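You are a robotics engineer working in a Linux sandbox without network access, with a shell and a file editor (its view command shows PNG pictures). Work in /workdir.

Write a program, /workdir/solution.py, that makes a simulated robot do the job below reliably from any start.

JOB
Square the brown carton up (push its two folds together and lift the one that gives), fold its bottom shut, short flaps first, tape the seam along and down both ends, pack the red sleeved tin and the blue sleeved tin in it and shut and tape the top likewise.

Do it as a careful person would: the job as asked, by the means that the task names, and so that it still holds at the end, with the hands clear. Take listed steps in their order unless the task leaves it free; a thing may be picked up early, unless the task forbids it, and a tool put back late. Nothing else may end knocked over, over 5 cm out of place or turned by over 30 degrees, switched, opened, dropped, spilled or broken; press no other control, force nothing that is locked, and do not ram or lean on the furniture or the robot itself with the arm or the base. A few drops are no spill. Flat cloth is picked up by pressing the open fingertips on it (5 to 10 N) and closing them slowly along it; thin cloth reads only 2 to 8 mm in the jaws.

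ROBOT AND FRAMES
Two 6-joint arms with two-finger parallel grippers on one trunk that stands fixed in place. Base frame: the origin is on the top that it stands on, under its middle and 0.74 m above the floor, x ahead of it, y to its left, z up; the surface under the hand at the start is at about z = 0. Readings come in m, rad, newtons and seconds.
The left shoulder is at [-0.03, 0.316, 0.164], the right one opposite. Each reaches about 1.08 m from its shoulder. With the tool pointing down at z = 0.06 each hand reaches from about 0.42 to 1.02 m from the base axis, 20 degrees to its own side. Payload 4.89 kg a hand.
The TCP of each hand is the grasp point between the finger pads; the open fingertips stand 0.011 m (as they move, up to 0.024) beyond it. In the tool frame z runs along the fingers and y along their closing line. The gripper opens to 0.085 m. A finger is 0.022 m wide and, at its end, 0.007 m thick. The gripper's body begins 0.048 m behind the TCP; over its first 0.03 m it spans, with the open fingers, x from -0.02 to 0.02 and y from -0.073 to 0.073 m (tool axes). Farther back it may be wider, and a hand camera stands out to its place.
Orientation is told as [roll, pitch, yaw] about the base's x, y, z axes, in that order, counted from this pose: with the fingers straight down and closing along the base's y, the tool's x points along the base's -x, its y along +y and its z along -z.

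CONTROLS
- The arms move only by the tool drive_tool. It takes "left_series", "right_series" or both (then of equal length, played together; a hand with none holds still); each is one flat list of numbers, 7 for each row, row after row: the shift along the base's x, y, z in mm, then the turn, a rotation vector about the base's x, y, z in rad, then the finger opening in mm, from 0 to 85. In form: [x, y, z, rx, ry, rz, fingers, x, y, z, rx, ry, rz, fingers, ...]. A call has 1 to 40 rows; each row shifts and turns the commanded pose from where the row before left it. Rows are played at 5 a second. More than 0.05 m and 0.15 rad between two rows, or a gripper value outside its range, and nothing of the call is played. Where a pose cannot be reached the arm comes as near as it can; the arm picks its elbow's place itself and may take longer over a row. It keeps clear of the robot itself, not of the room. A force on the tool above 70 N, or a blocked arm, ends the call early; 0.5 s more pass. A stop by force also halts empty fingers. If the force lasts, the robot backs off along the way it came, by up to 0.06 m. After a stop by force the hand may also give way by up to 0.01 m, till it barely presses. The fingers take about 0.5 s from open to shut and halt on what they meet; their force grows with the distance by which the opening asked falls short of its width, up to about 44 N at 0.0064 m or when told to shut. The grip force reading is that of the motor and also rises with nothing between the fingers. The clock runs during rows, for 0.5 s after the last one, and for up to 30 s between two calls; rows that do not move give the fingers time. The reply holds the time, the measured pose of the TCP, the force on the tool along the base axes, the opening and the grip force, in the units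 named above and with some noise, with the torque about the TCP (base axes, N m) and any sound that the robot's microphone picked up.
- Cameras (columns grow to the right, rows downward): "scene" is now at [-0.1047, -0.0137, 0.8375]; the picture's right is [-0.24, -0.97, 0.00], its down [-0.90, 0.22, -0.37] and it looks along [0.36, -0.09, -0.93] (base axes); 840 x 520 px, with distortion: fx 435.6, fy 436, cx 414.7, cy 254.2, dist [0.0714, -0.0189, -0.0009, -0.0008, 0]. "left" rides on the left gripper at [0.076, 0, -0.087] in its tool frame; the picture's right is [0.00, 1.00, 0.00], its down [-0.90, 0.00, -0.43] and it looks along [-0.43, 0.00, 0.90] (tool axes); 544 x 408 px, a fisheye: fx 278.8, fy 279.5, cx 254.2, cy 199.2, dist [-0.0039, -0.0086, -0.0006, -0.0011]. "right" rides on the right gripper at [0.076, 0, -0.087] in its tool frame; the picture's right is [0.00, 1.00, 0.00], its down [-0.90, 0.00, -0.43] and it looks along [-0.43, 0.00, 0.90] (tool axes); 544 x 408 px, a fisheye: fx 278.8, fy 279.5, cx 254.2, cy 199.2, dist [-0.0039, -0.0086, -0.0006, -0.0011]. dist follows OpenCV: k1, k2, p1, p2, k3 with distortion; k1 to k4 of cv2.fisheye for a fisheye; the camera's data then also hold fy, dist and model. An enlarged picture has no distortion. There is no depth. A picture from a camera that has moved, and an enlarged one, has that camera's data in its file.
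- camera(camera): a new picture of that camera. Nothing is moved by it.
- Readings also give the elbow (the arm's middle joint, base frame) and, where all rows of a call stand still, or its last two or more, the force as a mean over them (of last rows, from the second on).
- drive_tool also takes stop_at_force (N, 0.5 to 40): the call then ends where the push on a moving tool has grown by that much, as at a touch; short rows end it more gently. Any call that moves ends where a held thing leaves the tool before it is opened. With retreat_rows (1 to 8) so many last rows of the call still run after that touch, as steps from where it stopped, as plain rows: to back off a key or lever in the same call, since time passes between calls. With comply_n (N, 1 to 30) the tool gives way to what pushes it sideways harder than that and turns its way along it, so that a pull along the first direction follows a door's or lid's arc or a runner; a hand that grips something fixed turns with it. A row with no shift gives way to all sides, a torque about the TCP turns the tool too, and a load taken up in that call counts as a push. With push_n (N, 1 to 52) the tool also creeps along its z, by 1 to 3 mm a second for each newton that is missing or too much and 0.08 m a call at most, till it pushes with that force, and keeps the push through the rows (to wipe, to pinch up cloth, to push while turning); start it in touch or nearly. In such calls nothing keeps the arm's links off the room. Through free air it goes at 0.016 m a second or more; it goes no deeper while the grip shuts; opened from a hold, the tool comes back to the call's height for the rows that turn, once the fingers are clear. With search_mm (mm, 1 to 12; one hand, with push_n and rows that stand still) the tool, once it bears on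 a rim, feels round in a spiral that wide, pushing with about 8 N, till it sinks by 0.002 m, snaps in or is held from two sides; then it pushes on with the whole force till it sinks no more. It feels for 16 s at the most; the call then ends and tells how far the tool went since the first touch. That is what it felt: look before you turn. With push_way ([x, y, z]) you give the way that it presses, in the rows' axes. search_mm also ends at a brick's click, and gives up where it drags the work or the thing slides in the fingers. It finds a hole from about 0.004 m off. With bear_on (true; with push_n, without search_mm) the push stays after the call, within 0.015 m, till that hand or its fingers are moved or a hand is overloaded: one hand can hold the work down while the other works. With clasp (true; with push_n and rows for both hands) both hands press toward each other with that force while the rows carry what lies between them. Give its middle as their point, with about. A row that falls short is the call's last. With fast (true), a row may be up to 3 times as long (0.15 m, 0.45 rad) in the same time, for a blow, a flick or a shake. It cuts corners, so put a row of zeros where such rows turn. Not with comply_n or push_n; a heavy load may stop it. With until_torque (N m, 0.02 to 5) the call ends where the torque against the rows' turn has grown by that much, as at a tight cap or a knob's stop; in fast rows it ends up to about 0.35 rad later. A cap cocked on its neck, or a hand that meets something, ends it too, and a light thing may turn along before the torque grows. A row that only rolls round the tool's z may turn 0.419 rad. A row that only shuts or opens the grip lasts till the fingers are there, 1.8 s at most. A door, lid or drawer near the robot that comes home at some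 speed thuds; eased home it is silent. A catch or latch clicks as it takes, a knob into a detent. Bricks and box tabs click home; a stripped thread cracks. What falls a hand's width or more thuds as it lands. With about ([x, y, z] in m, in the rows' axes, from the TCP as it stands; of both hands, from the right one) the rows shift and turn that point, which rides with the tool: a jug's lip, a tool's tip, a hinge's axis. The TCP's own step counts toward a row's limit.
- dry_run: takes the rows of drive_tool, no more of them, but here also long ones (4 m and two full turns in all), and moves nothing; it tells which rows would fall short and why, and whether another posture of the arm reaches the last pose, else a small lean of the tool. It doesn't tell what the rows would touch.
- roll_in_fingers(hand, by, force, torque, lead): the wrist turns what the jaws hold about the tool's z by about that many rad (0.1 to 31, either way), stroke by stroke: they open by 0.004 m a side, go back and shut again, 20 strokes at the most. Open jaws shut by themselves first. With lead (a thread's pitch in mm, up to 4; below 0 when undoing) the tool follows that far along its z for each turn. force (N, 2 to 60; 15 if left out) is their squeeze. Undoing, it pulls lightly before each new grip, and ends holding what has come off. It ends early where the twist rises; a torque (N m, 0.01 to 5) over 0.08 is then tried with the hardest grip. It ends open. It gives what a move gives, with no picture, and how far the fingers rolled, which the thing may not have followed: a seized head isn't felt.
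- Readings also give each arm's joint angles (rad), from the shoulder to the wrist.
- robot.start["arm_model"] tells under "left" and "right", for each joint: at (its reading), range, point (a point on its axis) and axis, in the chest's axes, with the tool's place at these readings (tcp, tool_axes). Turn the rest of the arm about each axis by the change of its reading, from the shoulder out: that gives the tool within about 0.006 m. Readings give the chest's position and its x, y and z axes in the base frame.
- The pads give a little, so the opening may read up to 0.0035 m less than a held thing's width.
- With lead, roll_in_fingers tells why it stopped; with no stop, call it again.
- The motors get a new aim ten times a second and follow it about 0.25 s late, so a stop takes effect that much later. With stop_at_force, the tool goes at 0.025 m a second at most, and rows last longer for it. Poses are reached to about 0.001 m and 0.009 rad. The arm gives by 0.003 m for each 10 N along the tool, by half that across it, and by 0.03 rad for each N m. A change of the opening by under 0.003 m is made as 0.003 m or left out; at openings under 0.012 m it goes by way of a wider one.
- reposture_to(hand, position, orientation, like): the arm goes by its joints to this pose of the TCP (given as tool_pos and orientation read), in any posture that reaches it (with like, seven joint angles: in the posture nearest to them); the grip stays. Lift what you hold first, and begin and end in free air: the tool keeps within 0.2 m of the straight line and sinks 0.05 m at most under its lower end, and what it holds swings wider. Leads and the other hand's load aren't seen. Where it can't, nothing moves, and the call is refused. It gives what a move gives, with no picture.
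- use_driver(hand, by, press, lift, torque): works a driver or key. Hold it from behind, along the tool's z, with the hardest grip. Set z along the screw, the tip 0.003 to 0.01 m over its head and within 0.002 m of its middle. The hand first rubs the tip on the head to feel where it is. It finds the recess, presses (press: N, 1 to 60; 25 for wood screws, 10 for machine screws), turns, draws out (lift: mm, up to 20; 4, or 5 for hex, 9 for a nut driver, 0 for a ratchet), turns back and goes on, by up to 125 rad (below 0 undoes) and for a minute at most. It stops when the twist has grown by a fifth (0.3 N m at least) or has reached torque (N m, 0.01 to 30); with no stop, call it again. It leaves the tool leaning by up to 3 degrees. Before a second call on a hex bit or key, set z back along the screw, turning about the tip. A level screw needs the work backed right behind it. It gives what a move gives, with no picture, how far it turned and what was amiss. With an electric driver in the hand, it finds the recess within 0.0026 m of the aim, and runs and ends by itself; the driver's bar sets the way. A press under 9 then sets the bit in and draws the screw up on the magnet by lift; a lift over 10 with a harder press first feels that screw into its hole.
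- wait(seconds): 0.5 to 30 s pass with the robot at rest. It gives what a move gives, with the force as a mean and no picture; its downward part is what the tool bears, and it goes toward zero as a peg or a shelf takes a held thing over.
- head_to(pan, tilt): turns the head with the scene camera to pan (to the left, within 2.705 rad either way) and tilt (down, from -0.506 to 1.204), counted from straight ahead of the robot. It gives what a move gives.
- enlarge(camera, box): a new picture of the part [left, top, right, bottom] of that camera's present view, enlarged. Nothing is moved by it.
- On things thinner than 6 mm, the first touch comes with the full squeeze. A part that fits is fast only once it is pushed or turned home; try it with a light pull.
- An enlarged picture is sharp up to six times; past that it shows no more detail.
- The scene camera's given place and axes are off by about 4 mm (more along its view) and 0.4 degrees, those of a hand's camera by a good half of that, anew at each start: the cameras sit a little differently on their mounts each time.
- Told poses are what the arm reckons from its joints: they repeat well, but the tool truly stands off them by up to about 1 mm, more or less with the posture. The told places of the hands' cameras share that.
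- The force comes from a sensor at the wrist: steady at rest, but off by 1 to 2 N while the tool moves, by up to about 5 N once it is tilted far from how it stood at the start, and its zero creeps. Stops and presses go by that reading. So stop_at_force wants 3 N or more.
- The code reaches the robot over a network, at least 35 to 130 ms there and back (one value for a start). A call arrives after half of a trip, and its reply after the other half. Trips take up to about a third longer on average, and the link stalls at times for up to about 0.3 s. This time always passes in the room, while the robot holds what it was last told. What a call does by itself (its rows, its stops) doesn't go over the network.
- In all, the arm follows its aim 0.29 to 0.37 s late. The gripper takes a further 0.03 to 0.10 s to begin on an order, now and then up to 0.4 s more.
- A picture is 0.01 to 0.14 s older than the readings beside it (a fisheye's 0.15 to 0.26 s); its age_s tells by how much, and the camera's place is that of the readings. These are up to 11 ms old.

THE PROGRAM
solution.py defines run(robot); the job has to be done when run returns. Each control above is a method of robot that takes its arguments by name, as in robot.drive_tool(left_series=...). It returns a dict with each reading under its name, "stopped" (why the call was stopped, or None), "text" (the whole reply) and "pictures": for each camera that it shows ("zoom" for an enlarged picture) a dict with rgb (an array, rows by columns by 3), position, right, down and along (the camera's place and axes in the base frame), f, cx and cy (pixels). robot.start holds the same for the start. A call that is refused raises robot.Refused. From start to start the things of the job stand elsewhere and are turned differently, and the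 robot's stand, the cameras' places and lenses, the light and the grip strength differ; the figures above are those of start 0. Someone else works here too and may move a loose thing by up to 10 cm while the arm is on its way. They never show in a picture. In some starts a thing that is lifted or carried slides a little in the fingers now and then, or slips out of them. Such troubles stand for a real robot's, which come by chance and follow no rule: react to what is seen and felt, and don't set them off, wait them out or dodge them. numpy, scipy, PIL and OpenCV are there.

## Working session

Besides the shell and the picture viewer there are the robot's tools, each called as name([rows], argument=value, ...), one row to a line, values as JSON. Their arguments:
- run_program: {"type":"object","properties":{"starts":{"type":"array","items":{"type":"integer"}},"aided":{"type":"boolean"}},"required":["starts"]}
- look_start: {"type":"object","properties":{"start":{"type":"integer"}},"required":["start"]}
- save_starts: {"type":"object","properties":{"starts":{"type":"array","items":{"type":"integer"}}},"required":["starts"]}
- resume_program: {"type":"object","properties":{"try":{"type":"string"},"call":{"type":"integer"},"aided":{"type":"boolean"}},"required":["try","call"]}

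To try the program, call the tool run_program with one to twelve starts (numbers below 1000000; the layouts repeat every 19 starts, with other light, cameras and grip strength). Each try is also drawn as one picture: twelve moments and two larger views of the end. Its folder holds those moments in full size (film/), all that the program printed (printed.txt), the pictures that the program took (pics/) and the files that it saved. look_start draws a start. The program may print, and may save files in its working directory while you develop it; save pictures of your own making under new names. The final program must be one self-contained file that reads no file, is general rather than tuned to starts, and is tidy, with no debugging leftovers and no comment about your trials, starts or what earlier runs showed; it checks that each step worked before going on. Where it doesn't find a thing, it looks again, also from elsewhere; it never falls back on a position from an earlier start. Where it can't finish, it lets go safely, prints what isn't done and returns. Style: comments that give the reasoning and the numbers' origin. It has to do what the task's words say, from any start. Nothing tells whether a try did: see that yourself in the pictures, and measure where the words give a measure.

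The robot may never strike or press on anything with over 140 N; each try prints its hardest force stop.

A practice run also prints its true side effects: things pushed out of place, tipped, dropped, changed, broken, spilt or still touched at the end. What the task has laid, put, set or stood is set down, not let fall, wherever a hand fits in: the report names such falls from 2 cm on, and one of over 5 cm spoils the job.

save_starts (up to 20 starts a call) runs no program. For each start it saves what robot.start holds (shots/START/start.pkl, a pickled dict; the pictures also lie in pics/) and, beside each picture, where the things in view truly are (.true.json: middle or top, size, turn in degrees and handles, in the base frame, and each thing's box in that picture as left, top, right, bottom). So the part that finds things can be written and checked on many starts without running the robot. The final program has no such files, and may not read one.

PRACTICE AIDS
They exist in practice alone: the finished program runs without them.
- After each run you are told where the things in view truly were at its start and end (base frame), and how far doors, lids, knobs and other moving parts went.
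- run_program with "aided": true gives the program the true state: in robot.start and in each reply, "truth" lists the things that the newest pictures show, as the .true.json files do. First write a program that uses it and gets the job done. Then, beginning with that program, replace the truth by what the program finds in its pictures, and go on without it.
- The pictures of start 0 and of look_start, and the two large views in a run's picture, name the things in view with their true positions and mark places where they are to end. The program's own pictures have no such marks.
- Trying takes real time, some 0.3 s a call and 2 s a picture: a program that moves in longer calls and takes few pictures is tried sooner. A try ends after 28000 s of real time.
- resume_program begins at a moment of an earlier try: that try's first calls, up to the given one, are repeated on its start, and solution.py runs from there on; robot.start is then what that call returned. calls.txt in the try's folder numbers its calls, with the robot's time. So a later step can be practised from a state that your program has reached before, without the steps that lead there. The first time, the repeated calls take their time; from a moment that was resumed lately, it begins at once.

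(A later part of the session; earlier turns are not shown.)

```bash
cd /workdir && sed -n '761,1100p' src/e_job.py
```

```text
    def pinch(self, move):
        """Go to a move's second pose and grip a flap there; in two steps, so that the box is not jerked."""
        self.cell.play([move], 1, 2, 0.008, guard=6)
        self.cell.grip(move.arm, 0.012)
        self.cell.grip(move.arm, SHUT)
        if not 0.001 < move.arm.width < 0.007:
            raise Trouble("the fingers missed the flap")

    # ---- squaring and turning

    def square(self):
        """Push the folds together, lift the one that gives, and fold it past square so that it stays."""
        cell, left, right = self.cell, self.left, self.right
        flat, first = (self.box.frame @ inverse(lying_box(np.eye(4)).frame), self.box.angle) if self.box else (self.places["carton"], 2)
        slide = 0 if self.box else self.plan.squaring_site(flat, self.taping_site)[0][1]   # a carton that has stayed half open is finished where it is
        slid = flat @ pose(X * slide)

        def arc(frame, start, end, gap, lift):
            return [giving_fold_hand(frame, angle, gap, lift) for angle in sweep(start, end, 5)]

        fixed, giving = self.plan.together(*self.plan.squaring(flat, slide, first))
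        cell.begin(fixed, giving)
        self.check_in_place()
        cell.drive({left: [fixed_fold_hand(flat, 0.012)], right: arc(flat, first, first, 0.012, -0.0007)}, 0.008, guard=15, settle=True)
        unloaded, box = right.force, lying_box(slid)
        self.set_box(box, *[box.but(angle=angle) for angle in range(84, 10, -6)])
        cell.drive({left: [fixed_fold_hand(flat, -0.002)], right: arc(flat, first, first, -0.002, -0.0007)}, 0.002, settle=True)
        if first < 15:   # from about 12 N on, the fold rises with the fingertips
            cell.press(right, -flat[:3, 0], 16, 0.0004, unloaded)
            squeeze = (right.aim - giving_fold_hand(flat, first, 0, -0.0007))[:3, 3] @ flat[:3, 0]
            cell.drive({right: arc(flat, first, 15, squeeze, -0.0007)}, 0.003, settle=True)
            if (right.force - unloaded) @ flat[:3, 0] < 5:
                raise Trouble("the fingertips slipped off the fold")
        start = np.clip(first, 30, 75)
        cell.drive({right: arc(flat, start, max(start, 60), -0.002, 0.001)}, 0.008)
        cell.drive({left: [fixed_fold_hand(slid, -0.002)], right: [pose((slid - flat)[:3, 3]) @ right.aim]}, 0.008)
        # The left fingers lean out of the rising wall's way; then the right ones, which now sit in the
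        # notch of their fold, hold the box down alone.
        cell.drive({left: [fixed_fold_hand(slid, 0.003, 0.0095, 25)], right: arc(slid, max(start, 65), 90, 0, -0.001)}, 0.012)
        cell.drive({right: arc(slid, 90, 90, 0, -0.005)}, 0.002)
        cell.drive({left: [fixed_fold_hand(slid, 0.015, 0.012, 25), *fixed.poses[-2:]]}, 0.015)
        cell.fold_back(left)
        # The creases spring back by about 45 degrees, less the longer they are held.
        cell.drive({right: [giving_fold_hand(slid, angle, 0, -0.004 * (135 - angle) / 45) for angle in sweep(95, 135, 5)]}, 0.01)
        cell.wait(5)
        cell.drive({right: arc(slid, 130, 80, 0, 0.001) + arc(slid, 80, 80, 0.02, 0.04)}, 0.012)

    def roll(self, axis, sense, start, end):
        """Roll the box a quarter turn, on its way to `end`; if there is more room for that, shift it to `start` first."""
        is_away = (np.abs(shift_to(self.box, axis, start)) > [0.012, 0.012, 5]).any()
        ways = [(sense, end), (0, start)][:1 + is_away]
        self.clasp(self.plan.best(ways, lambda way: self.plan.rolling(self.box, axis, *way), "to clasp the box")[1])

    def clasp(self, pair):
        """Take the box between both hands and carry it through their moves."""
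        cell, box = self.cell, self.box
        cell.begin(*pair)
        self.check_in_place()
        cell.play(pair, 1, 2, 0.02, settle=True)
        turner = max(pair, key=lambda move: move.opening)
        arm, pivot = turner.arm, cell.other(turner.arm)
        outward = unit((turner.poses[1] - turner.poses[2])[:3, 3])
        unloaded, untwisted, apart_force = arm.force, arm.torque, arm.force - pivot.force
        cell.play(pair, 2, 3, 0.003, settle=True)
        if (arm.force - pivot.force - apart_force) @ outward / 2 < 1.5:
            raise Trouble("the hands missed the box")
        # On one fingertip alone the box would lag far behind the turn, so the hand tilts until both bear.
        tips, axis, tilts = fingertip(arm.aim[:3, :3], turner.opening, -outward), np.cross(arm.aim[:3, 1], outward), []
        while len(tilts) < 8 and len(set(tilts)) < 2:
            push = arm.force - unloaded
            tipping = (arm.torque - untwisted - np.cross(arm.aim[:3, :3] @ tips, push)) @ axis
            if abs(tipping) < 0.04 + 0.012 * abs(push @ outward):   # 0.04 N m is the sensor's noise
                break
            tilts.append(0.7 * np.sign(tipping))
            cell.drive({arm: [placed(tips, apply(arm.aim, tips), turn(axis, tilts[-1]) @ arm.aim[:3, :3])]}, settle=True)
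        turner.poses = list(turner.poses @ inverse(turner.poses[2]) @ arm.aim)
        self.set_box(box.but(frame=pair[0].way), box)
        for first, last, step in ((3, -3, 0.015), (-3, -1, 0.005), (-1, None, 0.02)):
            cell.play(pair, first, last, step)

    def stand_bottom_up(self):
        self.roll(X, -1, self.rolling_site.frame, half_way(self.rolling_site, self.taping_site))

    def lay_on_end(self):
        self.roll(Y, self.sense * np.sign(self.box.frame[:3, 0] @ self.turning_site[:3, 0]), self.turning_site, self.turning_site)

    def stand_upright(self):
        self.roll(Y, np.sign(self.box.frame[2, 0]), self.turning_site, self.turning_site)

    # ---- flaps

    def long_flaps_are_clear(self):
        """A long flap that leans in by over 2 degrees is in the way of the short ones' corners."""
        return self.flaps_clear.get(self.box.upper_end, max(self.box.folded[2:]) < 2)

    def spread_long_flaps(self):
        """Bend the long flaps out by 20 degrees; they spring back to about 6."""
        cell, box, pair = self.cell, self.box, self.plan.spreading(self.box)
        cell.begin(*pair)
        self.check_in_place()
        cell.play(pair, 1, 2, 0.008, guard=6)
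        self.set_box(box.but(folded=box.folded[:2] + (-6, -6)))
        cell.play(pair, 2, None, 0.008, guard=15)
        self.flaps_clear[box.upper_end] = True

    def fold_short_flaps(self):
        """Fold the short flaps well past flat; they spring back to about 65 degrees."""
        cell, box, pair = self.cell, self.box, self.plan.short_folding(self.box)
        cell.begin(*pair)
        self.check_in_place()
        cell.play(pair, 1, 2, 0.008, guard=6)
        self.set_box(box.but(folded=(65, 65) + box.folded[2:]), box)
        self.flaps_clear[box.upper_end] = False   # if another try is needed, they were not
        cell.play(pair, 2, 4, 0.005, guard=9)   # a crease takes 4 N; further on, a flap may also rub along the long ones
        cell.play(pair, 4, -3, 0.005, guard=20)
        cell.wait(2)
        cell.play(pair, -3, None, 0.015)

    def fold_long_flaps(self):
        """Fold the long flaps over the short ones; they spring back to about 52 degrees.

        A long flap would jam on the edge of a short one that stands up, so the right hand holds both
        short flaps down until a long one covers them. Its crease takes more force than the table's
        friction holds, so the left hand pinches that flap and turns it, which also keeps the box in place.
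        """
        cell, box, left, right = self.cell, self.box, self.left, self.right
        pinch, hold, first, second = self.plan.long_folding(box)
        cell.begin(pinch, hold)
        self.check_in_place()
        self.pinch(pinch)
        cell.drive({right: [raised(hold.poses[1], 0.045)]}, 0.02)
        cell.lower(right, hold.poses[1], 15)
        self.shapes = [box.but(folded=box.folded[:2] + (52, 52))]
        cell.play([pinch], 2, -3, 0.006, 0.07)
        cell.play([hold], 0, 1, 0.02)
        for move in first, second:
            cell.begin(move, staying=cell.other(move.arm))
            unloaded = move.arm.force
            cell.play([move], 1, 2, 0.02)
            cell.play([move], 2, -3, 0.005, guard=15)
            cell.press(move.arm, -Z, 10, 0.0003, unloaded)
            if move is first:
                cell.play([pinch], -3, -1, 0.006, 0.07)
                cell.grip(left, 0.02)
                cell.play([pinch], -1, None, 0.015)
        cell.play([first, second], -3, None, 0.015)

    # ---- tape

    def tape(self):
        """One strip up the near end wall, along the seam and down the far end wall, cut there."""
        cell, box, left, right = self.cell, self.box, self.left, self.right
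        ground, top, spot = box.ground(), box.top(), self.places["gun"]
        wall, over = OUTER[0] + ROLLER_RADIUS, top + ROLLER_RADIUS
        ahead = self.plan.taping(box)[1]
        grip = self.pick(left, "gun", [TAPING_GRIP])
        self.lift(left, "gun", grip)

        def tool(along, height, tilt, push=0 * Z):
            """The tool pose for the roller there, advanced by as much as arm and grip give under `push`."""
            gun = ground @ gun_pose(along, height, tilt)
            lever, push = apply(gun, ROLLER) - apply(gun, grip[:3, 3]), ground[:3, :3] @ push
            return pose(0.0003 * push + 0.04 * np.cross(np.cross(lever, push), lever)) @ gun @ grip

        def roller():
            return apply(inverse(ground) @ left.tool @ inverse(grip), ROLLER)

        def stroke(way, *stations):
            """Roll through stations (along, height, tilt, force), pressing that way; return the aim's last offset."""
            offset, direction = np.eye(4), ground[:3, :3] @ way
            for *where, force in stations:
                goal = tool(*where, force * way)
                cell.drive({left: [offset @ goal]}, 0.005, settle=True)
                cell.press(left, direction, force, (goal - tool(*where))[:3, 3] @ direction / force, unloaded)
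                offset = pose((left.aim - goal)[:3, 3])
            return offset

        def hold_down(move):
            free = right.force
            cell.drive({right: [raised(move.poses[1], -0.004)]}, 0.008, settle=True)
            cell.press(right, -Z, 16, 0.0003, free)

        cell.begin(ahead)
        self.check_in_place()
        hold_down(ahead)
        cell.travel(left, tool(-wall - 0.04, top - LEG, START_TILT), staying=right)
        grip = self.eyes.grip_on_gun(left, grip)
        self.held["left"] = "gun", grip, spot
        if not is_near(grip, TAPING_GRIP, 0.012, 10):   # farther, and the pads are no longer full on the handle
            raise Trouble("the gun has slid in the fingers")
        behind = self.plan.taping(box, grip)[2]
        cell.drive({left: [tool(-wall - 0.015, top - LEG - 0.002, START_TILT)]}, 0.008, settle=True)
        self.shapes = [box.but(folded=box.folded[:2] + (angle, angle)) for angle in (90, 52)]
        unloaded, cell.heard = left.force, ""
        # The tape takes from 4 N on. The grip bears 0.9 N m, which sets the forces that go with each tilt.
        stroke(X, *[(-wall, top - depth, START_TILT, 5.7) for depth in (LEG + 0.002, 0.03, 0.006)])
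        ground = ground @ pose(X * (roller()[0] + wall - 0.002))   # where the wall was felt; the pads gave 2 mm
        cell.drive({left: [tool(-wall + 0.009, over + 0.004, START_TILT), tool(-0.095, over + 0.004, START_TILT)]}, 0.003)
        offset = stroke(-Z, (-0.095, over, START_TILT, 11), (-0.07, over, START_TILT + 5, 11))
        if "rip" not in cell.heard:
            raise Trouble("no tape is coming off the roll")
        grip = pose(-X * offset[2, 3]) @ grip   # the hand sits that much nearer the nose than it seemed
        cell.play([ahead], 0, 1, 0.02)
        cell.fold_back(right)
        offset = stroke(-Z, (-0.05, over, 16, 11), (-0.02, over, 24, 10), (0.02, over, 32, 9), (0.06, over, 40, 8))
        cell.blocks["box"] = box.body()
        cell.begin(behind, staying=left)
        hold_down(behind)
        # Pushed down on the edge, the roller would wedge there and shove the box, so it goes round it free.
        cell.drive({left: [offset @ tool(0.098, over, END_TILT, -7 * Z), tool(wall - 0.007, over - 0.003, END_TILT),
                           tool(wall + 0.002, over - 0.009, END_TILT), tool(wall + 0.007, top - 0.012, END_TILT)]}, 0.004, settle=True)
        unloaded = left.force   # the sensor's zero has shifted with the tilt
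        offset = stroke(-X, (wall, top - 0.012, END_TILT, 3), *[(wall, top - depth, END_TILT, 5.7) for depth in (0.012, 0.03, LEG)])
        for tilt in sweep(46, CUT_TILT, 2):   # standing the gun up brings its blade to the tape
            cell.drive({left: [offset @ tool(wall, top - LEG, tilt, -4.7 * X)]}, 0.005, 0.03)
            if "snap" in cell.heard:
                break
        cell.drive({left: [tool(wall + 0.03, top - LEG, tilt)]}, 0.008)
        cell.play([behind], 0, 1, 0.02)
        cell.blocks["box"] = box.blocks()
        self.put(left, spot)

    # ---- packing

    def pack(self, name, corner):
        """Lay a tin lengthwise in one half of the box."""
        cell, left = self.cell, self.left
        above, inside, aside, down = self.plan.packing(self.box, corner).poses[:4]
        self.lift(left, name, self.pick(left, name, PACKING_GRIPS))
        cell.travel(left, above)
        self.check_in_place()
        self.shoved = False   # if this tin finds no room, the other one is pushed once more
        cell.drive({left: [inside, aside]}, 0.008, 0.05, guard=8)
        cell.lower(left, down, 12)
        self.open(left, left.width + 0.008)
        cell.drive({left: [aside, inside, above]}, 0.015, 0.08)

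    def shove(self):
        """Push the first tin to its wall with shut fingers, which makes room for the other one."""
        above, inside, _, _, *push = self.plan.packing(self.box, 1).poses
        self.cell.travel(self.left, above, SHUT)
        self.check_in_place()
        self.cell.drive({self.left: [inside, *push]}, 0.008, 0.04, guard=10)
        self.cell.drive({self.left: [inside, above]}, 0.015, 0.08)
        self.shoved = True

    # ---- the whole

    def steps(self):
        """Each step's name and stages. A stage is a test and the action that makes it hold; the last one is the step itself."""
        tins = (lambda: all(map(self.is_parked, TINS))), self.park_tins
        gun = (lambda: is_near(self.places["gun"], self.gun_spot, 0.015, 10) and self.gun_home is not None), self.fetch_gun
        gun_back = (lambda: is_near(self.places["gun"], self.gun_home, 0.03, 18)), self.return_gun
        gun_aside = (lambda: self.gun_stays and gun[0]() or gun_back[0]()), self.return_gun

        def at_site(name, moves_of, *stages):
            return name, tins, (partial(self.box_is_placed, moves_of), self.steer), gun, *stages

        def closing(name, end):
            return [at_site(f"fold the {name}'s short flaps", self.plan.closing, (self.long_flaps_are_clear, self.spread_long_flaps),
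                            (lambda: min(self.box.folded[:2]) > 45, self.fold_short_flaps)),
                    at_site(f"fold the {name}'s long flaps", self.plan.long_folding, (lambda: min(self.box.folded[2:]) > 40, self.fold_long_flaps)),
                    at_site(f"tape the {name}", self.plan.taping, (lambda: end in self.box.shut, self.tape))]

        def packing(name, corner, *stages):
            return at_site(f"pack the {name}", lambda box: [self.plan.packing(box, corner)], *stages,
                           (lambda: name in self.packed, partial(self.pack, name, corner)))

        return [("square the carton", tins, (self.carton_is_placed, self.drag_carton), (lambda: self.box and self.box.angle > 80, self.square)),
                ("stand it bottom up", tins, (lambda: self.box.upper_end == -1, self.stand_bottom_up)),
                *closing("bottom", -1),
                ("turn the box over", tins, gun_aside, (lambda: self.box.upper_end > -1, self.lay_on_end), (lambda: self.box.upper_end == 1, self.stand_upright)),
                packing("red tin", 1), packing("blue tin", -1, (lambda: self.shoved, self.shove)),
                *closing("top", 1),
                ("put the tape gun back", gun_back)]

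    def accomplish(self, stages):
        """Act on the first stage that does not hold and look at the outcome, until the last one holds.

        A preparation that will not come right is left at that: the step may have room all the same.
        """
        tries = Counter()
        while not stages[-1][0]():
            action = next((action for holds, action in stages if tries[action] < TRIES and not holds()), None)
            if action is None:
                raise Trouble(f"it did not work in {TRIES} tries")
            tries[action] += 1
            self.attempt(action)

    def attempt(self, action):
        """Act and look at the outcome. After a mishap in either, let go and look again."""
        for _ in range(TRIES):
            try:
                action()
                return self.look_around()
            except (Trouble, self.cell.robot.Refused) as trouble:
                print(f"Letting go and looking again: {trouble}.")
                action = self.let_go
        raise Trouble("the mishaps do not end")


def run(robot):
    job = Job(robot)
    steps = job.steps()
    try:
        job.survey()
        job.choose_sites()
        while steps:
            job.accomplish(steps[0][1:])
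            print(f"Done: {steps.pop(0)[0]}.")
    except (Trouble, robot.Refused) as trouble:
        print(f"Giving up: {trouble}. Not done: {', '.join(step[0] for step in steps)}.")
        with suppress(Trouble, robot.Refused):
            job.let_go()
            job.cell.fold_back(*job.cell.arms)
```

```bash
cd /workdir && cat dev/see.py | head -80; for r in 074_start118 074_start138; do grep -n "left the tool" runs/$r/log.txt | cut -c1-200; ls runs/$r/pics | wc -l; done; sed -n 1,60p dev/spy.py
```

```text
# helpers for perception tests
import sys,glob,json,time,re,pickle
sys.path.insert(0,'/workdir/dev')
import numpy as np, cv2, xlib, lay
src=''.join(open('/workdir/src/'+f).read() for f in('a_geo.py','b_arm.py','c_things.py','d_see.py','e_job.py'))
S=type(sys)('S'); open('/tmp/SRC.py','w').write(src); exec(compile(src,'/tmp/SRC.py','exec'),S.__dict__)
np.set_printoptions(precision=3,suppress=True,linewidth=200)
def truth(r):
    T={}
    for l in open(r+'/truth.jsonl'):
        for t in json.loads(l)['truth']: T[t['name']]=t
    return T
def hiding(ql=None,qr=None):
    b=[S.Arm(h).body(np.array(q) if q is not None else S.FOLDED_BACK,0.085,S.NO_LOAD)[0] for h,q in(('left',ql),('right',qr))]
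    return S.robot_balls(b)
def overlay(pic,rgb,outline,frame,col=(0,255,0)):
    for look,(pts,out) in outline.groups:
        for u in pic.project(S.apply(frame,pts.reshape(-1,3))): cv2.circle(rgb,(int(round(u[0]*4)),int(round(u[1]*4))),3,col,-1,cv2.LINE_AA,2)
def shots(r):
    """(log entry, picture data) for each picture of a dev run"""
    L=[json.loads(l) for l in open(r+'/truth.jsonl')]; F=[f for f in sorted(glob.glob(r+'/pics/*.png')) if '/000_' not in f]
    F=F[-len(L):]; return [(l,xlib.loadpic(f),f) for l,f in zip(L,F)]
class FakeCell:
    def __init__(s,l,D):
        s.arms=s.left,s.right=S.Arm('left'),S.Arm('right')
        for a,q,w in zip(s.arms,l['q'],l['w']): a.joints=np.array(q); a.width=w; a.tool=a.shape(a.joints)[0]
        s.robot=s; s.D=D
    def camera(s,camera): return {'pictures':{camera:s.D}}
    def wait(s,t): pass
    def other(s,a): return s.right if a is s.left else s.left
def picture_of(l,D):
    c=FakeCell(l,D); e=S.Eyes(c); e.mount=np.array(l['corr'])
    return e.scene_picture(D) if l['cam'] in('scene','zoom') else e.hand_picture(getattr(c,l['cam']))
def mm(f): p=S.table_place(f); return '(%.0f %.0f %.1f)'%(p[0]*1000,p[1]*1000,p[2])
def true_place(l,name):
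    n,d={'carton':('brown carton',0),'gun':('red tape gun',0),'red tin':('red sleeved tin',90),'blue tin':('blue sleeved tin',90)}[name]
    return next((S.on_table(*t['centre'][:2],t['yaw']+d) for t in l['truth'] or () if t['name']==n),None)
def sheet(ims,cols,W,path='/workdir/v/a.png'):
    ims=[cv2.resize(i,(W,int(W*i.shape[0]/i.shape[1])),interpolation=cv2.INTER_AREA) for i in ims]; H=max(i.shape[0] for i in ims)
    ims=[cv2.copyMakeBorder(i,0,H-i.shape[0],0,0,0) for i in ims]; ims+=[ims[0]*0]*(-len(ims)%cols)
    cv2.imwrite(path,np.vstack([np.hstack(ims[i:i+cols]) for i in range(0,len(ims),cols)])[...,::-1])
def box_of(v): return S.Box(np.array(v[0]),tuple(v[1]),tuple(v[2]),v[3])
def masked(p,D):
    rgb=D['rgb'].copy(); m=p.image[...,3]<0.5; rgb[m]=(rgb[m]*0.6+np.array([0,0,90])).astype('u1'); return rgb
def logged(r):
    """(log entry, picture data) from replies.pkl"""
    r=sorted(glob.glob('/workdir/runs/%s*'%r))[-1]; L={}
    for l in open(r+'/truth.jsonl'): l=json.loads(l); L[l['call']]=l
    g=open(r+'/replies.pkl','rb')
    while True:
        try: k,name,rep=pickle.load(g)
        except EOFError: return
        if k in L and rep.get('pictures'): yield L[k],list(rep['pictures'].values())[0]
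def job_at(r,step,call=None):
    """a Job in the state logged before a step; with call, the arms as after that call"""
    import io
    r=sorted(glob.glob('/workdir/runs/%s*'%r))[-1]
    class U(pickle.Unpickler):
        def find_class(s,m,n): return getattr(S,n) if not m.startswith(('numpy','builtins')) else super().find_class(m,n)
    k,n,(d,blocks,clutter,mount,pan,last,ov,arms)=U(open(r+'/state%02d.pkl'%step,'rb')).load()
    if call:
        g=open(r+'/replies.pkl','rb')
        while True:
            k,name,rep=pickle.load(g)
            if k>call: break
            if 'left_tool_pos' in rep: last=rep
    rob=type('R',(),{'start':last,'Refused':KeyError})(); j=S.Job(rob); j.__dict__.update(d); j.cell.blocks,j.cell.clutter=blocks,clutter
    j.box=j.box and box_of(j.box); j.shapes=[box_of(b) for b in j.shapes]; j.rolling_site=j.rolling_site and box_of(j.rolling_site)
    return j
NAMES='base shoulder upper elbow fore w1 w2 w3 links fingers camera block'.split()
def why(cell,arm,tool,opening=0.085,load=S.NO_LOAD,other=None):
    q=arm.solve(tool)[0]; balls,own=arm.body(q,opening,load); part=[NAMES[k] for k in S.BALL_PART]+['load']*len(load); o={'own':round(own*1000)}
    for n in ['clutter',*cell.blocks]:
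        r=np.hypot(S.map_value(cell.clutter,balls[:,:3]),np.maximum(balls[:,2]-S.CLUTTER_HEIGHT,0))-balls[:,3] if n=='clutter' else np.min([S.block_distance(balls[:,:3],*b) for b in cell.blocks[n]] or [1+0*balls[:,3]],0)-balls[:,3]
        r[:S.BALL_COUNTS[0]]=1
        if r.min()<0.03: o[n]=(part[r.argmin()],round(r.min()*1000))
    ob=cell.other(arm).balls() if other is None else other
    D=S.norm(balls[:,None,:3]-ob[None,:,:3])-balls[:,None,3]-ob[None,:,3]; i,k=np.unravel_index(D.argmin(),D.shape); o['arms']=(part[i],NAMES[S.BALL_PART[k]],round(D.min()*1000),round(float(S.room_between(balls[None],ob)[0])*1000))
    return o
57:39 drag_carton:2014/drag:2027 t=110 |l p[307,-140,58] F[0.2,-0.3,-0.5] M[0.03,0.02,-0.01] w85.3 STOP stopped in row 3 (left hand): the held thing left the tool; the commanded pose is now the 
234:164 let_go:1886/withdraw:556 t=496 |l p[197,-242,322] F[1.4,0.4,-5.6] M[-0.04,-0.02,-0.16] w22.1 |r p[365,-45,242] F[0.5,-0.5,0.2] M[0.12,0.06,-0.04] w82.7 STOP stopped in row 5 (right hand): the 
235:  !!TROUBLE ('a move was stopped (stopped in row 5 (right hand): the held thing left the tool; the commanded pose is now the measured one)',) let_go:1886 withdraw:556 drive:522
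258:180 travel:584/fold_back:610 t=539 |l p[464,-261,273] F[0.8,-0.3,-0.9] M[-0.03,0.08,-0.07] w0.0 STOP stopped in row 6 (left hand): the held thing left the tool; the commanded pose is now the 
259:  !!TROUBLE ('a move was stopped (stopped in row 6 (left hand): the held thing left the tool; the commanded pose is now the measured one)',) tape:2233 _begin:2443 begin:595 travel:584 fold_back:61
150
56:39 drag_carton:2014/drag:2027 t=111 |l p[280,-119,61] F[-0.1,-0.3,0.0] M[0.04,0.0,-0.01] w85.1 STOP stopped in row 3 (left hand): the held thing left the tool; the commanded pose is now the 
215:159 let_go:1886/withdraw:556 t=494 |l p[251,-213,322] F[-1.1,-0.5,-4.1] M[0.17,-0.13,0.07] w22.0 |r p[426,-27,244] F[-0.9,-0.8,0.1] M[0.08,-0.08,-0.04] w82.9 STOP stopped in row 5 (right hand): th
216:  !!TROUBLE ('a move was stopped (stopped in row 5 (right hand): the held thing left the tool; the commanded pose is now the measured one)',) let_go:1886 withdraw:556 drive:522
645:481 travel:584/fold_back:610 t=1388 |l p[336,-250,225] F[0.3,0.4,-0.3] M[-0.06,0.06,-0.01] w0.0 STOP stopped in row 5 (left hand): the held thing left the tool; the commanded pose is now the 
646:  !!TROUBLE ('a move was stopped (stopped in row 5 (left hand): the held thing left the tool; the commanded pose is now the measured one)',) tape:2233 _begin:2443 begin:595 travel:584 fold_back:61
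268


# ---- dev: logging
import time as _time, json as _json, traceback as _tb, pickle as _pickle
np.set_printoptions(precision=4,suppress=True,linewidth=200)
_LOG=open('log.txt','a',buffering=1)
def log(*a): print(*a,file=_LOG)
def _mm(f): p=table_place(f); return '(%.0f %.0f %.1f)'%(p[0]*1000,p[1]*1000,p[2])
REPLAY={}
class Spy:
    def __init__(s,robot): s.robot=robot; s.start=robot.start; s.Refused=robot.Refused; s.n=globals().get('CALL0',0); s.truth={}; s.cell=None; s.t=0; s.new={}; s.last={k:v for k,v in robot.start.items() if k!='pictures'}
    def __getattr__(s,name):
        def f(**kw):
            debug=kw.pop('debug',False)
            if s.n+1 in REPLAY:
                was,r=REPLAY[s.n+1]; assert was==name,(s.n+1,was,name)
            else: r=getattr(s.robot,name)(**kw)
            s.n+=1; s.t=r.get('time',s.t)
            keep={k:v for k,v in r.items() if k!='pictures' or (name in('camera','enlarge') and not debug and globals().get('KEEP',True))}
            with open('replies.pkl','ab') as g: _pickle.dump((s.n,name,keep),g)
            if 'left_tool_pos' in r: s.last={k:v for k,v in r.items() if k!='pictures'}
            if name in('camera','enlarge'): s.new={}
            for t in r.get('truth') or (): s.truth[t['name']]=t; s.new[t['name']]=t
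            fr=[x for x in _tb.extract_stack() if x.name not in('_run_code','_run_module_as_main','run_path','_run_module_code','f','drive','play','run','<lambda>','w','<module>','accomplish','attempt','_press')][-2:]
            o='%d %s t=%.0f'%(s.n,'/'.join('%s:%d'%(x.name,x.lineno) for x in fr),s.t)
            if name in('camera','enlarge'):
                with open('truth.jsonl','a') as g: g.write(_json.dumps({'call':s.n,'cam':kw['camera'] if name=='camera' else 'zoom','truth':r.get('truth'),'q':[a.joints.tolist() for a in s.cell.arms],'w':[float(a.width) for a in s.cell.arms],'corr':s.job.eyes.mount.tolist(),'box':None if s.job.box is None else _bx(s.job.box),'shapes':[_bx(b) for b in s.job.shapes],'by':[x.name for x in _tb.extract_stack()][-6:-1],'held':{k:(v[0],v[1].tolist()) for k,v in s.job.held.items()},'places':{n:p.tolist() for n,p in s.job.places.items()},'step':s.step})+'\n')
                log(o,name,kw['camera'])
            elif name in('drive_tool','wait'):
                for h in [k[:-7] for k in kw if k.endswith('series')] or ['left','right']:
                    o+=' |%s p%s F%s M%s w%.1f'%(h[0],np.round(np.array(r[h+'_tool_pos'])*1000).astype(int).tolist(),r[h+'_wrist_force'],r[h+'_wrist_torque'],r[h+'_grip_width']*1000)
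                if r.get('heard'): o+=' H:'+str(r['heard'])[:60]
                if r['stopped']: o+=' STOP '+str(r['stopped'])[:90]
                if 'out of reach' in r['text']: o+=' REACH '+[l for l in r['text'].split('\n') if 'out of reach' in l][0][-110:]
                log(o.replace(', ',','))
            return r
        return f
def _true(spy,name):
    n,d={'carton':('brown carton',0),'gun':('red tape gun',0),'red tin':('red sleeved tin',90),'blue tin':('blue sleeved tin',90)}[name]
    t=spy.new.get(n); return '-' if t is None else _mm(on_table(*t['centre'][:2],t['yaw']+d))
def _wrap(cls,name,show):
    g=getattr(cls,name)
    def w(*a,**k):
        r=g(*a,**k); show(r,*a); return r
    setattr(cls,name,w)
_find=find
def find(picture,name,near=None):
    r=_find(picture,name,near); log('  find',name,'-' if r[0] is None else _mm(r[0]),'%.2f'%r[1],'true',_true(SPY,name)); return r
def _bx(b): return [b.frame.tolist(),[int(x) for x in b.shut],[float(x) for x in b.folded],float(b.angle)]
def _ub(v): return Box(np.array(v[0]),tuple(v[1]),tuple(v[2]),v[3])
_wrap(Eyes,'flat_carton',lambda r,s,p: log('  carton',_mm(r),'true',_true(SPY,'carton')))
_fa=find_again
def find_again(picture,name,places):
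    r=_fa(picture,name,places)
    if r[1]<0.5 or not is_near(r[0],places[name],0.005,3): log('  again',name,_mm(r[0]),'%.2f'%r[1],'was',_mm(places[name]),'true',_true(SPY,name))
    return r
def _showbox(b):
    T=SPY.new; f=b.frame; t=T.get('brown carton'); i=T.get('brown carton inside'); tr=None; ax=0 if abs(f[2,0])<0.5 else 1
    if i is not None and abs(f[2,2])>0.9: tr=np.array(i['top'][:2]),i['yaw']
    elif t is not None: tr=(np.array(t['centre'])-turn(Z,wrapped(t['yaw']-heading(f[:3,ax]),90))@f[:3,:3]@[0,0.077,0])[:2],t['yaw']
```

```bash
cd /workdir && cat src/b_arm.py | sed -n 150,480p
```

```text
        self.poses, self.way = list(poses), way
        self.arm = self.opening = self.balls = self.room = None   # known once it has been rated
        self.moved = NO_LOAD   # the balls of a thing that it moves along


MAP_LOW, MAP_STEP, MAP_SHAPE = np.array([-0.2, -1.2]), 0.005, (190, 380)   # the table map's corner, cell, x by y
CLUTTER_HEIGHT = 0.035   # of trays and the like on the bench; moves keep more room over them where they can
LOOSE_HEIGHT = 0.06      # the tins and the gun are no taller
ENOUGH, PLENTY = 0.012, 0.02   # room with which to stop searching, and beyond which a move gets no better


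def map_value(table_map, points):
    cell = np.clip(np.rint((points[..., :2] - MAP_LOW) / MAP_STEP).astype(int), 0, np.array(MAP_SHAPE) - 1)
    return table_map[cell[..., 0], cell[..., 1]]


def map_of(balls):
    """Each map cell's distance from where these balls come low enough to meet a thing on the table; below 0 there."""
    taken = np.zeros(MAP_SHAPE, np.uint8)
    for x, y, z, radius in balls[balls[:, 2] - balls[:, 3] < LOOSE_HEIGHT]:
        across = max(0.012, np.sqrt(radius ** 2 - max(z - LOOSE_HEIGHT, 0) ** 2))
        cv2.circle(taken, np.rint(([x, y] - MAP_LOW) / MAP_STEP).astype(int)[::-1].tolist(), round(across / MAP_STEP), 1, -1)
    taken = cv2.morphologyEx(taken, cv2.MORPH_CLOSE, np.ones((7, 7)))   # the balls sample the moves with gaps
    return (distance_transform_edt(taken == 0) - distance_transform_edt(taken)) * MAP_STEP


class Cell:
    """Both arms in their room: chooses among moves, finds ways and drives."""

    def __init__(self, robot):
        self.robot = robot
        self.left, self.right = self.arms = Arm("left"), Arm("right")
        self.blocks = {"mounts": MOUNTS}      # by name, lists of (pose, half sizes) to keep clear of
        self.clutter = np.zeros(MAP_SHAPE)    # each map cell's distance from anything but bare table
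        self.heard = ""
        self.note(robot.start)
        for arm in self.arms:
            arm.aim = arm.tool

    def note(self, reply):
        for arm in self.arms:
            arm.read(reply)
        self.heard += str(reply.get("heard") or "")

    def other(self, arm):
        return self.right if arm is self.left else self.left

    def room_at(self, balls, skip=()):
        """Each ball's room from the clutter and from all blocks but those named."""
        centres = balls[..., :3]
        room = np.hypot(map_value(self.clutter, centres), np.maximum(centres[..., 2] - CLUTTER_HEIGHT, 0))
        for name, blocks in self.blocks.items():
            for block in () if name in skip else blocks:
                room = np.minimum(room, block_distance(centres, *block))
        return room - balls[..., 3]

    def arm_room(self, arm, joints, opening, load, work=None):
        """An arm's balls and least room at these joint angles; its gripper and load may touch `work`."""
        balls, own = arm.body(joints, opening, load)
        part = np.concatenate([BALL_PART, np.full(len(load), FINGERS)])
        room = self.room_at(balls, [work])
        room = np.where(part == FINGERS, room + 0.01, np.minimum(room, balls[..., 2] - balls[..., 3] + 0.01))
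        for block in self.blocks.get(work, ()):   # the work's place is known well, so less room will do
            near = block_distance(balls[..., :3], *block) - balls[..., 3] + 0.01
            room = np.where((part == LINKS) | (part == FINGERS), room, np.minimum(room, near))
        return balls, np.minimum(own, room[..., part > 0].min(-1))   # the base cannot give way

    def rate(self, arm, moves, opening, load=NO_LOAD, work=None, beside=None):
        """Note each move's least room and the arm's balls along it, and return the rooms.

        `beside` are the other arm's balls meanwhile; without them it counts as folded back.
        """
        if not moves:
            return np.zeros(0)
        joints, reached = arm.solve(np.array([move.poses for move in moves]))
        balls, room = self.arm_room(arm, joints, opening, load, work)
        smooth = np.abs(np.diff(joints, axis=1)).max((1, 2), initial=0) < 2.5   # no joint has to go round
        room = np.where(reached.all(1) & smooth, room.min(1), -1)
        beside = self.other(arm).body(FOLDED_BACK, OPEN, NO_LOAD)[0] if beside is None else beside
        if len(beside) and (room > 0).any():
            room[room > 0] = np.minimum(room[room > 0], room_between(balls[room > 0], beside))
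        for move, move.balls, move.room in zip(moves, balls, room):
            move.arm, move.opening = arm, opening
        return room

    @staticmethod
    def merit(room):
        """Room counts up to PLENTY; earlier moves in a list are liked a little better."""
        return np.where(room > 0, np.minimum(room, PLENTY) - np.linspace(0, 0.006, len(room)), -np.inf)

    def choose(self, arm, moves, opening, load=NO_LOAD, work=None, beside=None):
        """The roomiest of the moves."""
        room = self.rate(arm, moves, opening, load, work, beside)
        if not (room > 0).any():
            raise Trouble(f"the {arm.side} arm has no room to work on the {work}")
        return moves[self.merit(room).argmax()]

    def choose_arm(self, arms, moves, opening, work):
        """The roomiest of the moves, made by whichever of these arms has more room for it."""
        arm = max(arms, key=lambda arm: self.merit(self.rate(arm, moves, opening, work=work)).max(initial=-1))
        return self.choose(arm, moves, opening, work=work)

    def choose_pair(self, left_moves, left_opening, right_moves, right_opening, work):
        """The roomiest pair of moves for both hands at once."""
        left_merit = self.merit(self.rate(self.left, left_moves, left_opening, work=work, beside=NO_LOAD))
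        right_room = self.rate(self.right, right_moves, right_opening, work=work, beside=NO_LOAD)
        rights = [move for move in right_moves if move.room > 0]
        best, pair = -np.inf, None
        for k in np.argsort(-left_merit)[:12] if rights else ():
            room = np.minimum(right_room[right_room > 0], left_moves[k].room)
            room = np.minimum(room, room_between(np.array([move.balls for move in rights]), left_moves[k].balls))
            merit = self.merit(room) - 0.006 * k / len(left_moves)
            if merit.max() > best:
                best, pair, least = merit.max(), (left_moves[k], rights[merit.argmax()]), room[merit.argmax()]
        if pair is None:
            raise Trouble(f"the arms have no room to work on the {work} together")
        pair[0].room = pair[1].room = least
        return pair

    def drive(self, paths, step=0.045, swing=0.14, guard=None, settle=False):
        """Take hands through lists of poses in step, at most `step` m and `swing` rad a row.

        With `guard` (N) an unexpected touch ends the move. `settle` ends it with still rows, so
        that the force is read as a mean.
        """
        rows = {arm: [arm.aim] for arm in paths}
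        for k in range(max(map(len, paths.values()))):
            goals = {arm: path[min(k, len(path) - 1)] for arm, path in paths.items()}
            count = int(max((apart(rows[arm][-1], goal) / np.array([step, swing])).max()
                            for arm, goal in goals.items()) - 1e-6) + 1
            for arm, goal in goals.items():
                rows[arm] += [blend(rows[arm][-1], goal, (n + 1) / count) for n in range(count)]
        series = {}
        for arm, poses in rows.items():
            poses += poses[-1:] * 3 * settle
            series[arm] = np.array([[*(b[:3, 3] - a[:3, 3]) * 1000, *twist(a, b), arm.opening * 1000]
                                    for a, b in zip(poses, poses[1:])])
        for first in range(0, max(map(len, series.values())), 40):
            call = {f"{arm.side}_series": part[first:first + 40].ravel().tolist() for arm, part in series.items()}
            reply = self.robot.drive_tool(**call, **({"stop_at_force": guard} if guard else {}))
            self.note(reply)
            for arm, poses in rows.items():
                arm.aim = poses[min(first + 40, len(poses) - 1)]
                short, cut_off = apart(arm.aim, arm.tool)[0], f"{arm.side} hand out of reach" in reply["text"]
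                if reply["stopped"] or cut_off:
                    arm.aim = arm.tool   # after either, the controller goes on from where the tool is
                if short > (0.004 if cut_off else 0.02) and not reply["stopped"]:
                    raise Trouble(f"the {arm.side} arm fell short")
            if "left the tool" in str(reply["stopped"]) and not any(len(arm.load) for arm in paths):
                # Card that both fingers only pushed on can count as held; that is no reason to stop.
                row = first + int(re.search(r"row (\d+)", reply["stopped"])[1])
                return self.drive({arm: poses[row:] for arm, poses in rows.items()}, step, swing, guard, settle)
            if reply["stopped"]:
                raise Trouble(f"a move was stopped ({reply['stopped']})")

    def grip(self, arm, opening):
        arm.opening = opening
        self.drive({arm: [arm.aim]}, settle=True)

    def wait(self, seconds):
        self.note(self.robot.wait(seconds=seconds))

    def press(self, arm, direction, force, give, unloaded):
        """Creep until the tool pushes with `force` N; it yields by `give` m per N; `unloaded` reads as none."""
        for _ in range(8):
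            missing = force - (unloaded - arm.force) @ direction
            if abs(missing) < 0.3 + 0.11 * force:
                return
            self.drive({arm: [pose(direction * np.clip(missing * give, -0.006, 0.006)) @ arm.aim]}, 0.003, settle=True)
        raise Trouble(f"the {arm.side} hand found nothing to press on")

    def lower(self, arm, goal, guard, early=0.015):
        """Go down to a pose, or to a touch up to `early` short of it: what a hand holds may have slid."""
        try:
            self.drive({arm: [goal]}, 0.005, guard=guard)
        except Trouble:
            if apart(arm.tool, goal)[0] > early:
                raise

    def withdraw(self):
        """Take the hands off whatever they are at: steep or loaded ones straight up, others back along themselves."""
        paths = {}
        for arm in self.arms:
            way = Z if len(arm.load) or arm.tool[2, 2] < -cos(20) else -arm.tool[:3, 2]
            moves = [Move([pose(way * distance) @ arm.aim]) for distance in (0, 0.04, 0.08, 0.14, 0.2)]
            paths[arm] = moves[np.minimum(self.rate(arm, moves, arm.width, arm.load, beside=NO_LOAD), PLENTY).argmax()].poses
        with suppress(Trouble):   # what counts is that the way on is found from wherever they get to
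            self.drive(paths, 0.015)

    def way_to(self, arm, goal, opening):
        """Tool poses that take an arm through free air to the joint angles `goal`."""
        other = self.other(arm).balls()

        def clearance(joints):
            balls, room = self.arm_room(arm, joints, max(opening, arm.width), arm.load)
            # A wrist over its own base would leave the first joint's angle open for the controller.
            reach = (UPPER_ARM * np.sin(joints[:, 1]) + FOREARM * np.sin(joints[:, 1] + joints[:, 2])
                     + WRIST * np.cos(joints[:, 1] + joints[:, 2] - joints[:, 3]))
            return np.min([room, room_between(balls, other), reach - 0.05], 0)

        if clearance(goal[None])[0] < -0.012:
            raise Trouble(f"the {arm.side} arm's goal is not free")
        corners = find_path(clearance, arm.joints, goal, np.full(6, 0.7), 0.018)
        poses = [arm.tool]
        for a, b in zip(corners, corners[1:]):
            fine = arm.shape(np.linspace(a, b, int(np.abs(b - a).max() / 0.01) + 2))[0]
            for this, following in zip(fine, fine[1:]):
                if (apart(poses[-1], following) > np.array([0.044, 0.135])).any():
                    poses.append(this)
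            poses += [fine[-1]] * 2   # a still row keeps the arm from cutting the corner
        return poses[1:]

    def travel(self, arm, goal, opening=None, staying=None):
        """Go through free air to a tool pose. The other arm makes way first, unless it is staying."""
        if staying is None:
            self.fold_back(self.other(arm))
        arm.opening = arm.opening if opening is None else opening
        poses = self.way_to(arm, arm.solve(goal)[0], arm.opening)
        # Counting the rows from where the tool is, rather than from its aim, cancels the arm's sag.
        arm.aim = arm.tool
        self.drive({arm: poses[:-1] + [goal]})
        arm.aim = arm.tool

    def begin(self, *moves, staying=None):
        """Bring the hands to the first poses of their moves."""
        for move in moves:
            self.travel(move.arm, move.poses[0], move.opening, staying)
            staying = move.arm

    def play(self, moves, first, last, *pace, **options):
        """Drive the poses from `first` up to `last` of one move, or of two together."""
        self.drive({move.arm: move.poses[first:last] for move in moves}, *pace, **options)

    def fold_back(self, *arms):
        """Take arms out of the way and out of the scene camera's view."""
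        for arm in sorted(arms, key=lambda arm: -arm.tool[2, 3]):
            if np.abs(arm.joints - FOLDED_BACK)[:5].max() > 0.1:
                # The hand is rolled so that its load hangs lowest, where the weight does not twist it in the fingers.
                goals = FOLDED_BACK + sweep(-2.8, 2.8, 0.2)[:, None] * np.eye(6)[5] if len(arm.load) else FOLDED_BACK[None]
                poses = self.way_to(arm, goals[apply(arm.shape(goals)[0], arm.load[:, :3])[..., 2].sum(-1).argmin()], arm.opening)
                arm.aim = arm.tool
                self.drive({arm: poses})
```

```bash
cd /workdir && sed -n '222,275p' runs/074_start118/log.txt | grep -v '^  ' | cut -c1-210; echo; sed -n '636,660p' runs/074_start138/log.txt | cut -c1-210; python dev/pics.py 074_start118 3 600 177 184 186 && cp v/a.png v/b.png; python dev/pics.py 074_start138 3 600 478 485 487
```

```text
156 tape:2235/hold_down:2230 t=478 |r p[344,-52,199] F[-0.2,-0.4,9.1] M[0.17,0.0,-0.14] w65.9
157 hold_down:2231/press:537 t=479 |r p[344,-52,198] F[0.1,-1.1,13.8] M[0.07,-0.03,-0.09] w66.4
158 hold_down:2231/press:537 t=481 |r p[344,-52,198] F[-1.0,-0.5,15.6] M[0.1,-0.04,-0.09] w66.8
159 tape:2236/travel:589 t=487 |l p[197,-242,322] F[1.4,-0.2,-5.4] M[0.03,0.0,-0.12] w22.1
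160 hand_picture:1197/wait:529 t=488 |l p[197,-242,322] F[1.4,-0.1,-5.6] M[0.01,-0.02,-0.12] w22.1 |r p[344,-52,198] F[-0.8,-0.9,15.8] M[0.14,-0.07,-0.08] w66.8
161 grip_on_gun:1260/hand_picture:1201 t=488 camera left
162 open:1920/grip:526 t=492 |r p[345,-52,201] F[1.3,0.2,6.0] M[0.15,-0.1,-0.05] w83.6
163 notice_move:1862/glance:1167 t=492 camera scene
164 let_go:1886/withdraw:556 t=496 |l p[197,-242,322] F[1.4,0.4,-5.6] M[-0.04,-0.02,-0.16] w22.1 |r p[365,-45,242] F[0.5,-0.5,0.2] M[0.12,0.06,-0.04] w82.7 STOP stopped in row 5 (right hand): the held thing lef
165 travel:584/fold_back:610 t=503 |r p[290,-385,503] F[0.0,1.4,-0.9] M[-0.34,-0.04,-0.05] w82.7
166 put:1931/travel:589 t=508 |l p[387,-347,91] F[0.9,0.6,-5.8] M[0.12,0.01,-0.03] w22.1
167 put:1932/lower:543 t=510 |l p[387,-347,43] F[1.1,0.4,-6.0] M[0.09,0.07,-0.04] w22.1
168 open:1920/grip:526 t=512 |l p[387,-347,43] F[1.5,0.5,-2.1] M[-0.2,0.27,-0.07] w50.4
169 put:1933/leave:1926 t=514 |l p[425,-311,104] F[1.1,0.4,-2.3] M[-0.22,0.26,-0.05] w50.4
170 clear_view:1157/fold_back:610 t=519 |l p[290,385,503] F[0.3,0.4,-0.3] M[-0.02,0.0,0.02] w50.4
171 look:1171/glance:1167 t=519 camera scene
172 box:1276/close_up:1194 t=519 enlarge scene
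173 begin:595/travel:589 t=528 |l p[416,-308,90] F[1.5,0.2,-1.5] M[-0.13,0.25,-0.09] w50.4
174 hand_picture:1197/wait:529 t=529 |l p[416,-308,90] F[1.5,0.6,-2.1] M[-0.22,0.29,-0.07] w50.4 |r p[290,-385,503] F[0.1,1.1,-0.9] M[-0.31,-0.03,-0.05] w82.7
175 loose_thing:1254/hand_picture:1201 t=529 camera left
176 tape:2206/pick:1905 t=531 |l p[401,-322,68] F[0.8,0.9,-1.8] M[-0.24,0.21,0.0] w50.4
177 tape:2206/pick:1906 t=533 |l p[377,-346,32] F[1.0,0.7,-1.9] M[-0.22,0.24,-0.03] w50.4
178 pick:1907/grip:526 t=535 |l p[377,-346,32] F[0.9,0.4,-1.6] M[-0.21,0.27,-0.01] w22.1
179 tape:2207/lift:1915 t=536 |l p[377,-346,82] F[1.3,0.6,-5.9] M[0.08,0.09,-0.06] w22.1
180 travel:584/fold_back:610 t=539 |l p[464,-261,273] F[0.8,-0.3,-0.9] M[-0.03,0.08,-0.07] w0.0 STOP stopped in row 6 (left hand): the held thing left the tool; the commanded pose is now the 
181 open:1920/grip:526 t=540 |l p[464,-261,273] F[1.2,-0.3,-1.3] M[-0.05,0.14,-0.09] w16.0
182 open:1920/grip:526 t=542 |r p[290,-385,503] F[0.2,1.2,-0.7] M[-0.3,0.01,-0.06] w82.7
183 notice_move:1862/glance:1167 t=542 camera scene
184 let_go:1886/withdraw:556 t=543 |l p[464,-261,273] F[1.3,0.2,-1.1] M[-0.11,0.15,-0.1] w16.0 |r p[290,-385,503] F[0.0,1.5,-0.6] M[-0.33,-0.02,-0.07] w82.7
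185 clear_view:1157/fold_back:610 t=548 |l p[290,385,503] F[0.4,0.1,-0.6] M[0.06,-0.04,0.05] w16.0
186 look:1171/glance:1167 t=548 camera scene
187 box:1276/close_up:1194 t=548 enlarge scene
188 look:1171/glance:1167 t=548 camera scene
190 look:1171/glance:1167 t=553 camera scene

  rooms [15]
474 begin:595/travel:589 t=1377 |l p[266,-262,89] F[0.5,0.4,1.2] M[-0.11,-0.03,0.06] w49.7
475 hand_picture:1197/wait:529 t=1378 |l p[266,-262,89] F[0.4,0.5,0.8] M[-0.09,-0.02,0.06] w49.7 |r p[290,-385,503] F[1.0,0.0,0.6] M[0.09,0.14,-0.05] w0.0
476 loose_thing:1254/hand_picture:1201 t=1378 camera left
477 tape:2206/pick:1905 t=1380 |l p[252,-247,68] F[0.4,-0.6,0.5] M[0.03,-0.03,-0.05] w49.7
478 tape:2206/pick:1906 t=1382 |l p[227,-223,32] F[1.4,0.4,0.8] M[-0.09,0.07,0.12] w49.7
479 pick:1907/grip:526 t=1384 |l p[227,-223,33] F[1.4,-0.2,1.3] M[-0.02,-0.04,0.04] w22.0
480 tape:2207/lift:1915 t=1386 |l p[227,-223,82] F[0.6,-0.5,-4.8] M[-0.04,-0.2,0.0] w22.0
  rooms [22]
481 travel:584/fold_back:610 t=1388 |l p[336,-250,225] F[0.3,0.4,-0.3] M[-0.06,0.06,-0.01] w0.0 STOP stopped in row 5 (left hand): the held thing left the tool; the commanded pose is now the 
  !!TROUBLE ('a move was stopped (stopped in row 5 (left hand): the held thing left the tool; the commanded pose is now the measured one)',) tape:2233 _begin:2443 begin:595 travel:584 fold_back:610 drive:522
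482 open:1920/grip:526 t=1389 |l p[336,-250,225] F[0.3,0.2,0.1] M[-0.04,0.04,0.0] w16.1
483 open:1920/grip:526 t=1391 |r p[290,-385,503] F[1.0,0.0,0.6] M[0.1,0.14,-0.05] w16.1
484 notice_move:1862/glance:1167 t=1391 camera scene
  find_box (358 -85 53.8) up1 [66, 63, 54, 51] a90 err(-7 -9 -0.2) 0.63
485 let_go:1886/withdraw:556 t=1392 |l p[336,-250,225] F[0.6,0.3,-0.2] M[-0.03,0.09,0.01] w16.1 |r p[290,-385,503] F[1.1,0.0,0.6] M[0.1,0.16,-0.05] w16.1
486 clear_view:1157/fold_back:610 t=1397 |l p[290,386,502] F[0.3,0.8,2.0] M[-0.18,0.19,-0.07] w16.1
487 look:1171/glance:1167 t=1397 camera scene
  find_box (360 -81 54.1) up1 [66, 63, 54, 51] a90 err(-6 -6 0.1) 0.66
488 box:1276/close_up:1194 t=1397 enlarge scene
  BOX (366 -74 54.7) up1 [66, 63, 54, 51] a90 err(0 2 0.7) 
489 look:1171/glance:1167 t=1397 camera scene
  find gun (288 -217 144.3) 0.66 true -
  !!TROUBLE ('the right arm has no room to work on the gun',) fetch_gun:1972 move_gun:1960 carrying:1445 choose_arm:469 choose:463
490 open:1920/grip:526 t=1402 |l p[290,385,502] F[0.3,0.6,1.8] M[-0.13,0.17,-0.06] w31.8Traceback (most recent call last):
  File "/workdir/dev/pics.py", line 11, in <module>
    i=P[w[0]] if w[0] in P else cv2.imread(glob.glob(r+'/film/%s*'%w[0][1:])[0])
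                                           ~~~~~~~~~~~~~~~~~~~~~~~~~~~~~~~~~^^^
IndexError: list index out of range
Traceback (most recent call last):
  File "/workdir/dev/pics.py", line 11, in <module>
    i=P[w[0]] if w[0] in P else cv2.imread(glob.glob(r+'/film/%s*'%w[0][1:])[0])
                                           ~~~~~~~~~~~~~~~~~~~~~~~~~~~~~~~~~^^^
IndexError: list index out of range
```

```bash
cd /workdir && cat dev/pics.py; python - <<'E'
import sys; sys.path.insert(0,'/workdir/dev')
from see import *
ims=[]
for r,cs in(('074_start118',(161,183,188)),('074_start138',(476,484,489))):
    for l,D in logged(r):
        if l['call'] in cs:
            im=D['rgb']; 
            if l['cam']=='scene': im=im[60:480,150:750]
            ims.append(im)
sheet(ims,3,600)
E
```

```text
# pics.py RUN cols width call[:l,t,r,b] ... -> v/a.png
import sys,glob,pickle,cv2,numpy as np
r=sorted(glob.glob('/workdir/runs/%s*'%sys.argv[1]))[-1]; cols,W=int(sys.argv[2]),int(sys.argv[3]); want=[a.split(':') for a in sys.argv[4:]]; P={}
g=open(r+'/replies.pkl','rb')
while True:
    try: k,name,rep=pickle.load(g)
    except EOFError: break
    if str(k) in [w[0] for w in want] and rep.get('pictures'): P[str(k)]=list(rep['pictures'].values())[0]['rgb'][...,::-1]
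ims=[]
for w in want:
    i=P[w[0]] if w[0] in P else cv2.imread(glob.glob(r+'/film/%s*'%w[0][1:])[0])
    if len(w)>1: l,t,rr,b=map(int,w[1].split(',')); i=i[t:b,l:rr]
    i=cv2.resize(np.ascontiguousarray(i),(W,int(W*i.shape[0]/i.shape[1])),interpolation=cv2.INTER_CUBIC); cv2.putText(i,w[0],(4,16),0,0.6,(0,255,0),2); ims.append(i)
H=max(i.shape[0] for i in ims); ims=[cv2.copyMakeBorder(i,0,H-i.shape[0],0,0,0) for i in ims]; ims+=[ims[0]*0]*(-len(ims)%cols)
cv2.imwrite('/workdir/v/a.png',np.vstack([np.hstack(ims[i:i+cols]) for i in range(0,len(ims),cols)]))
```

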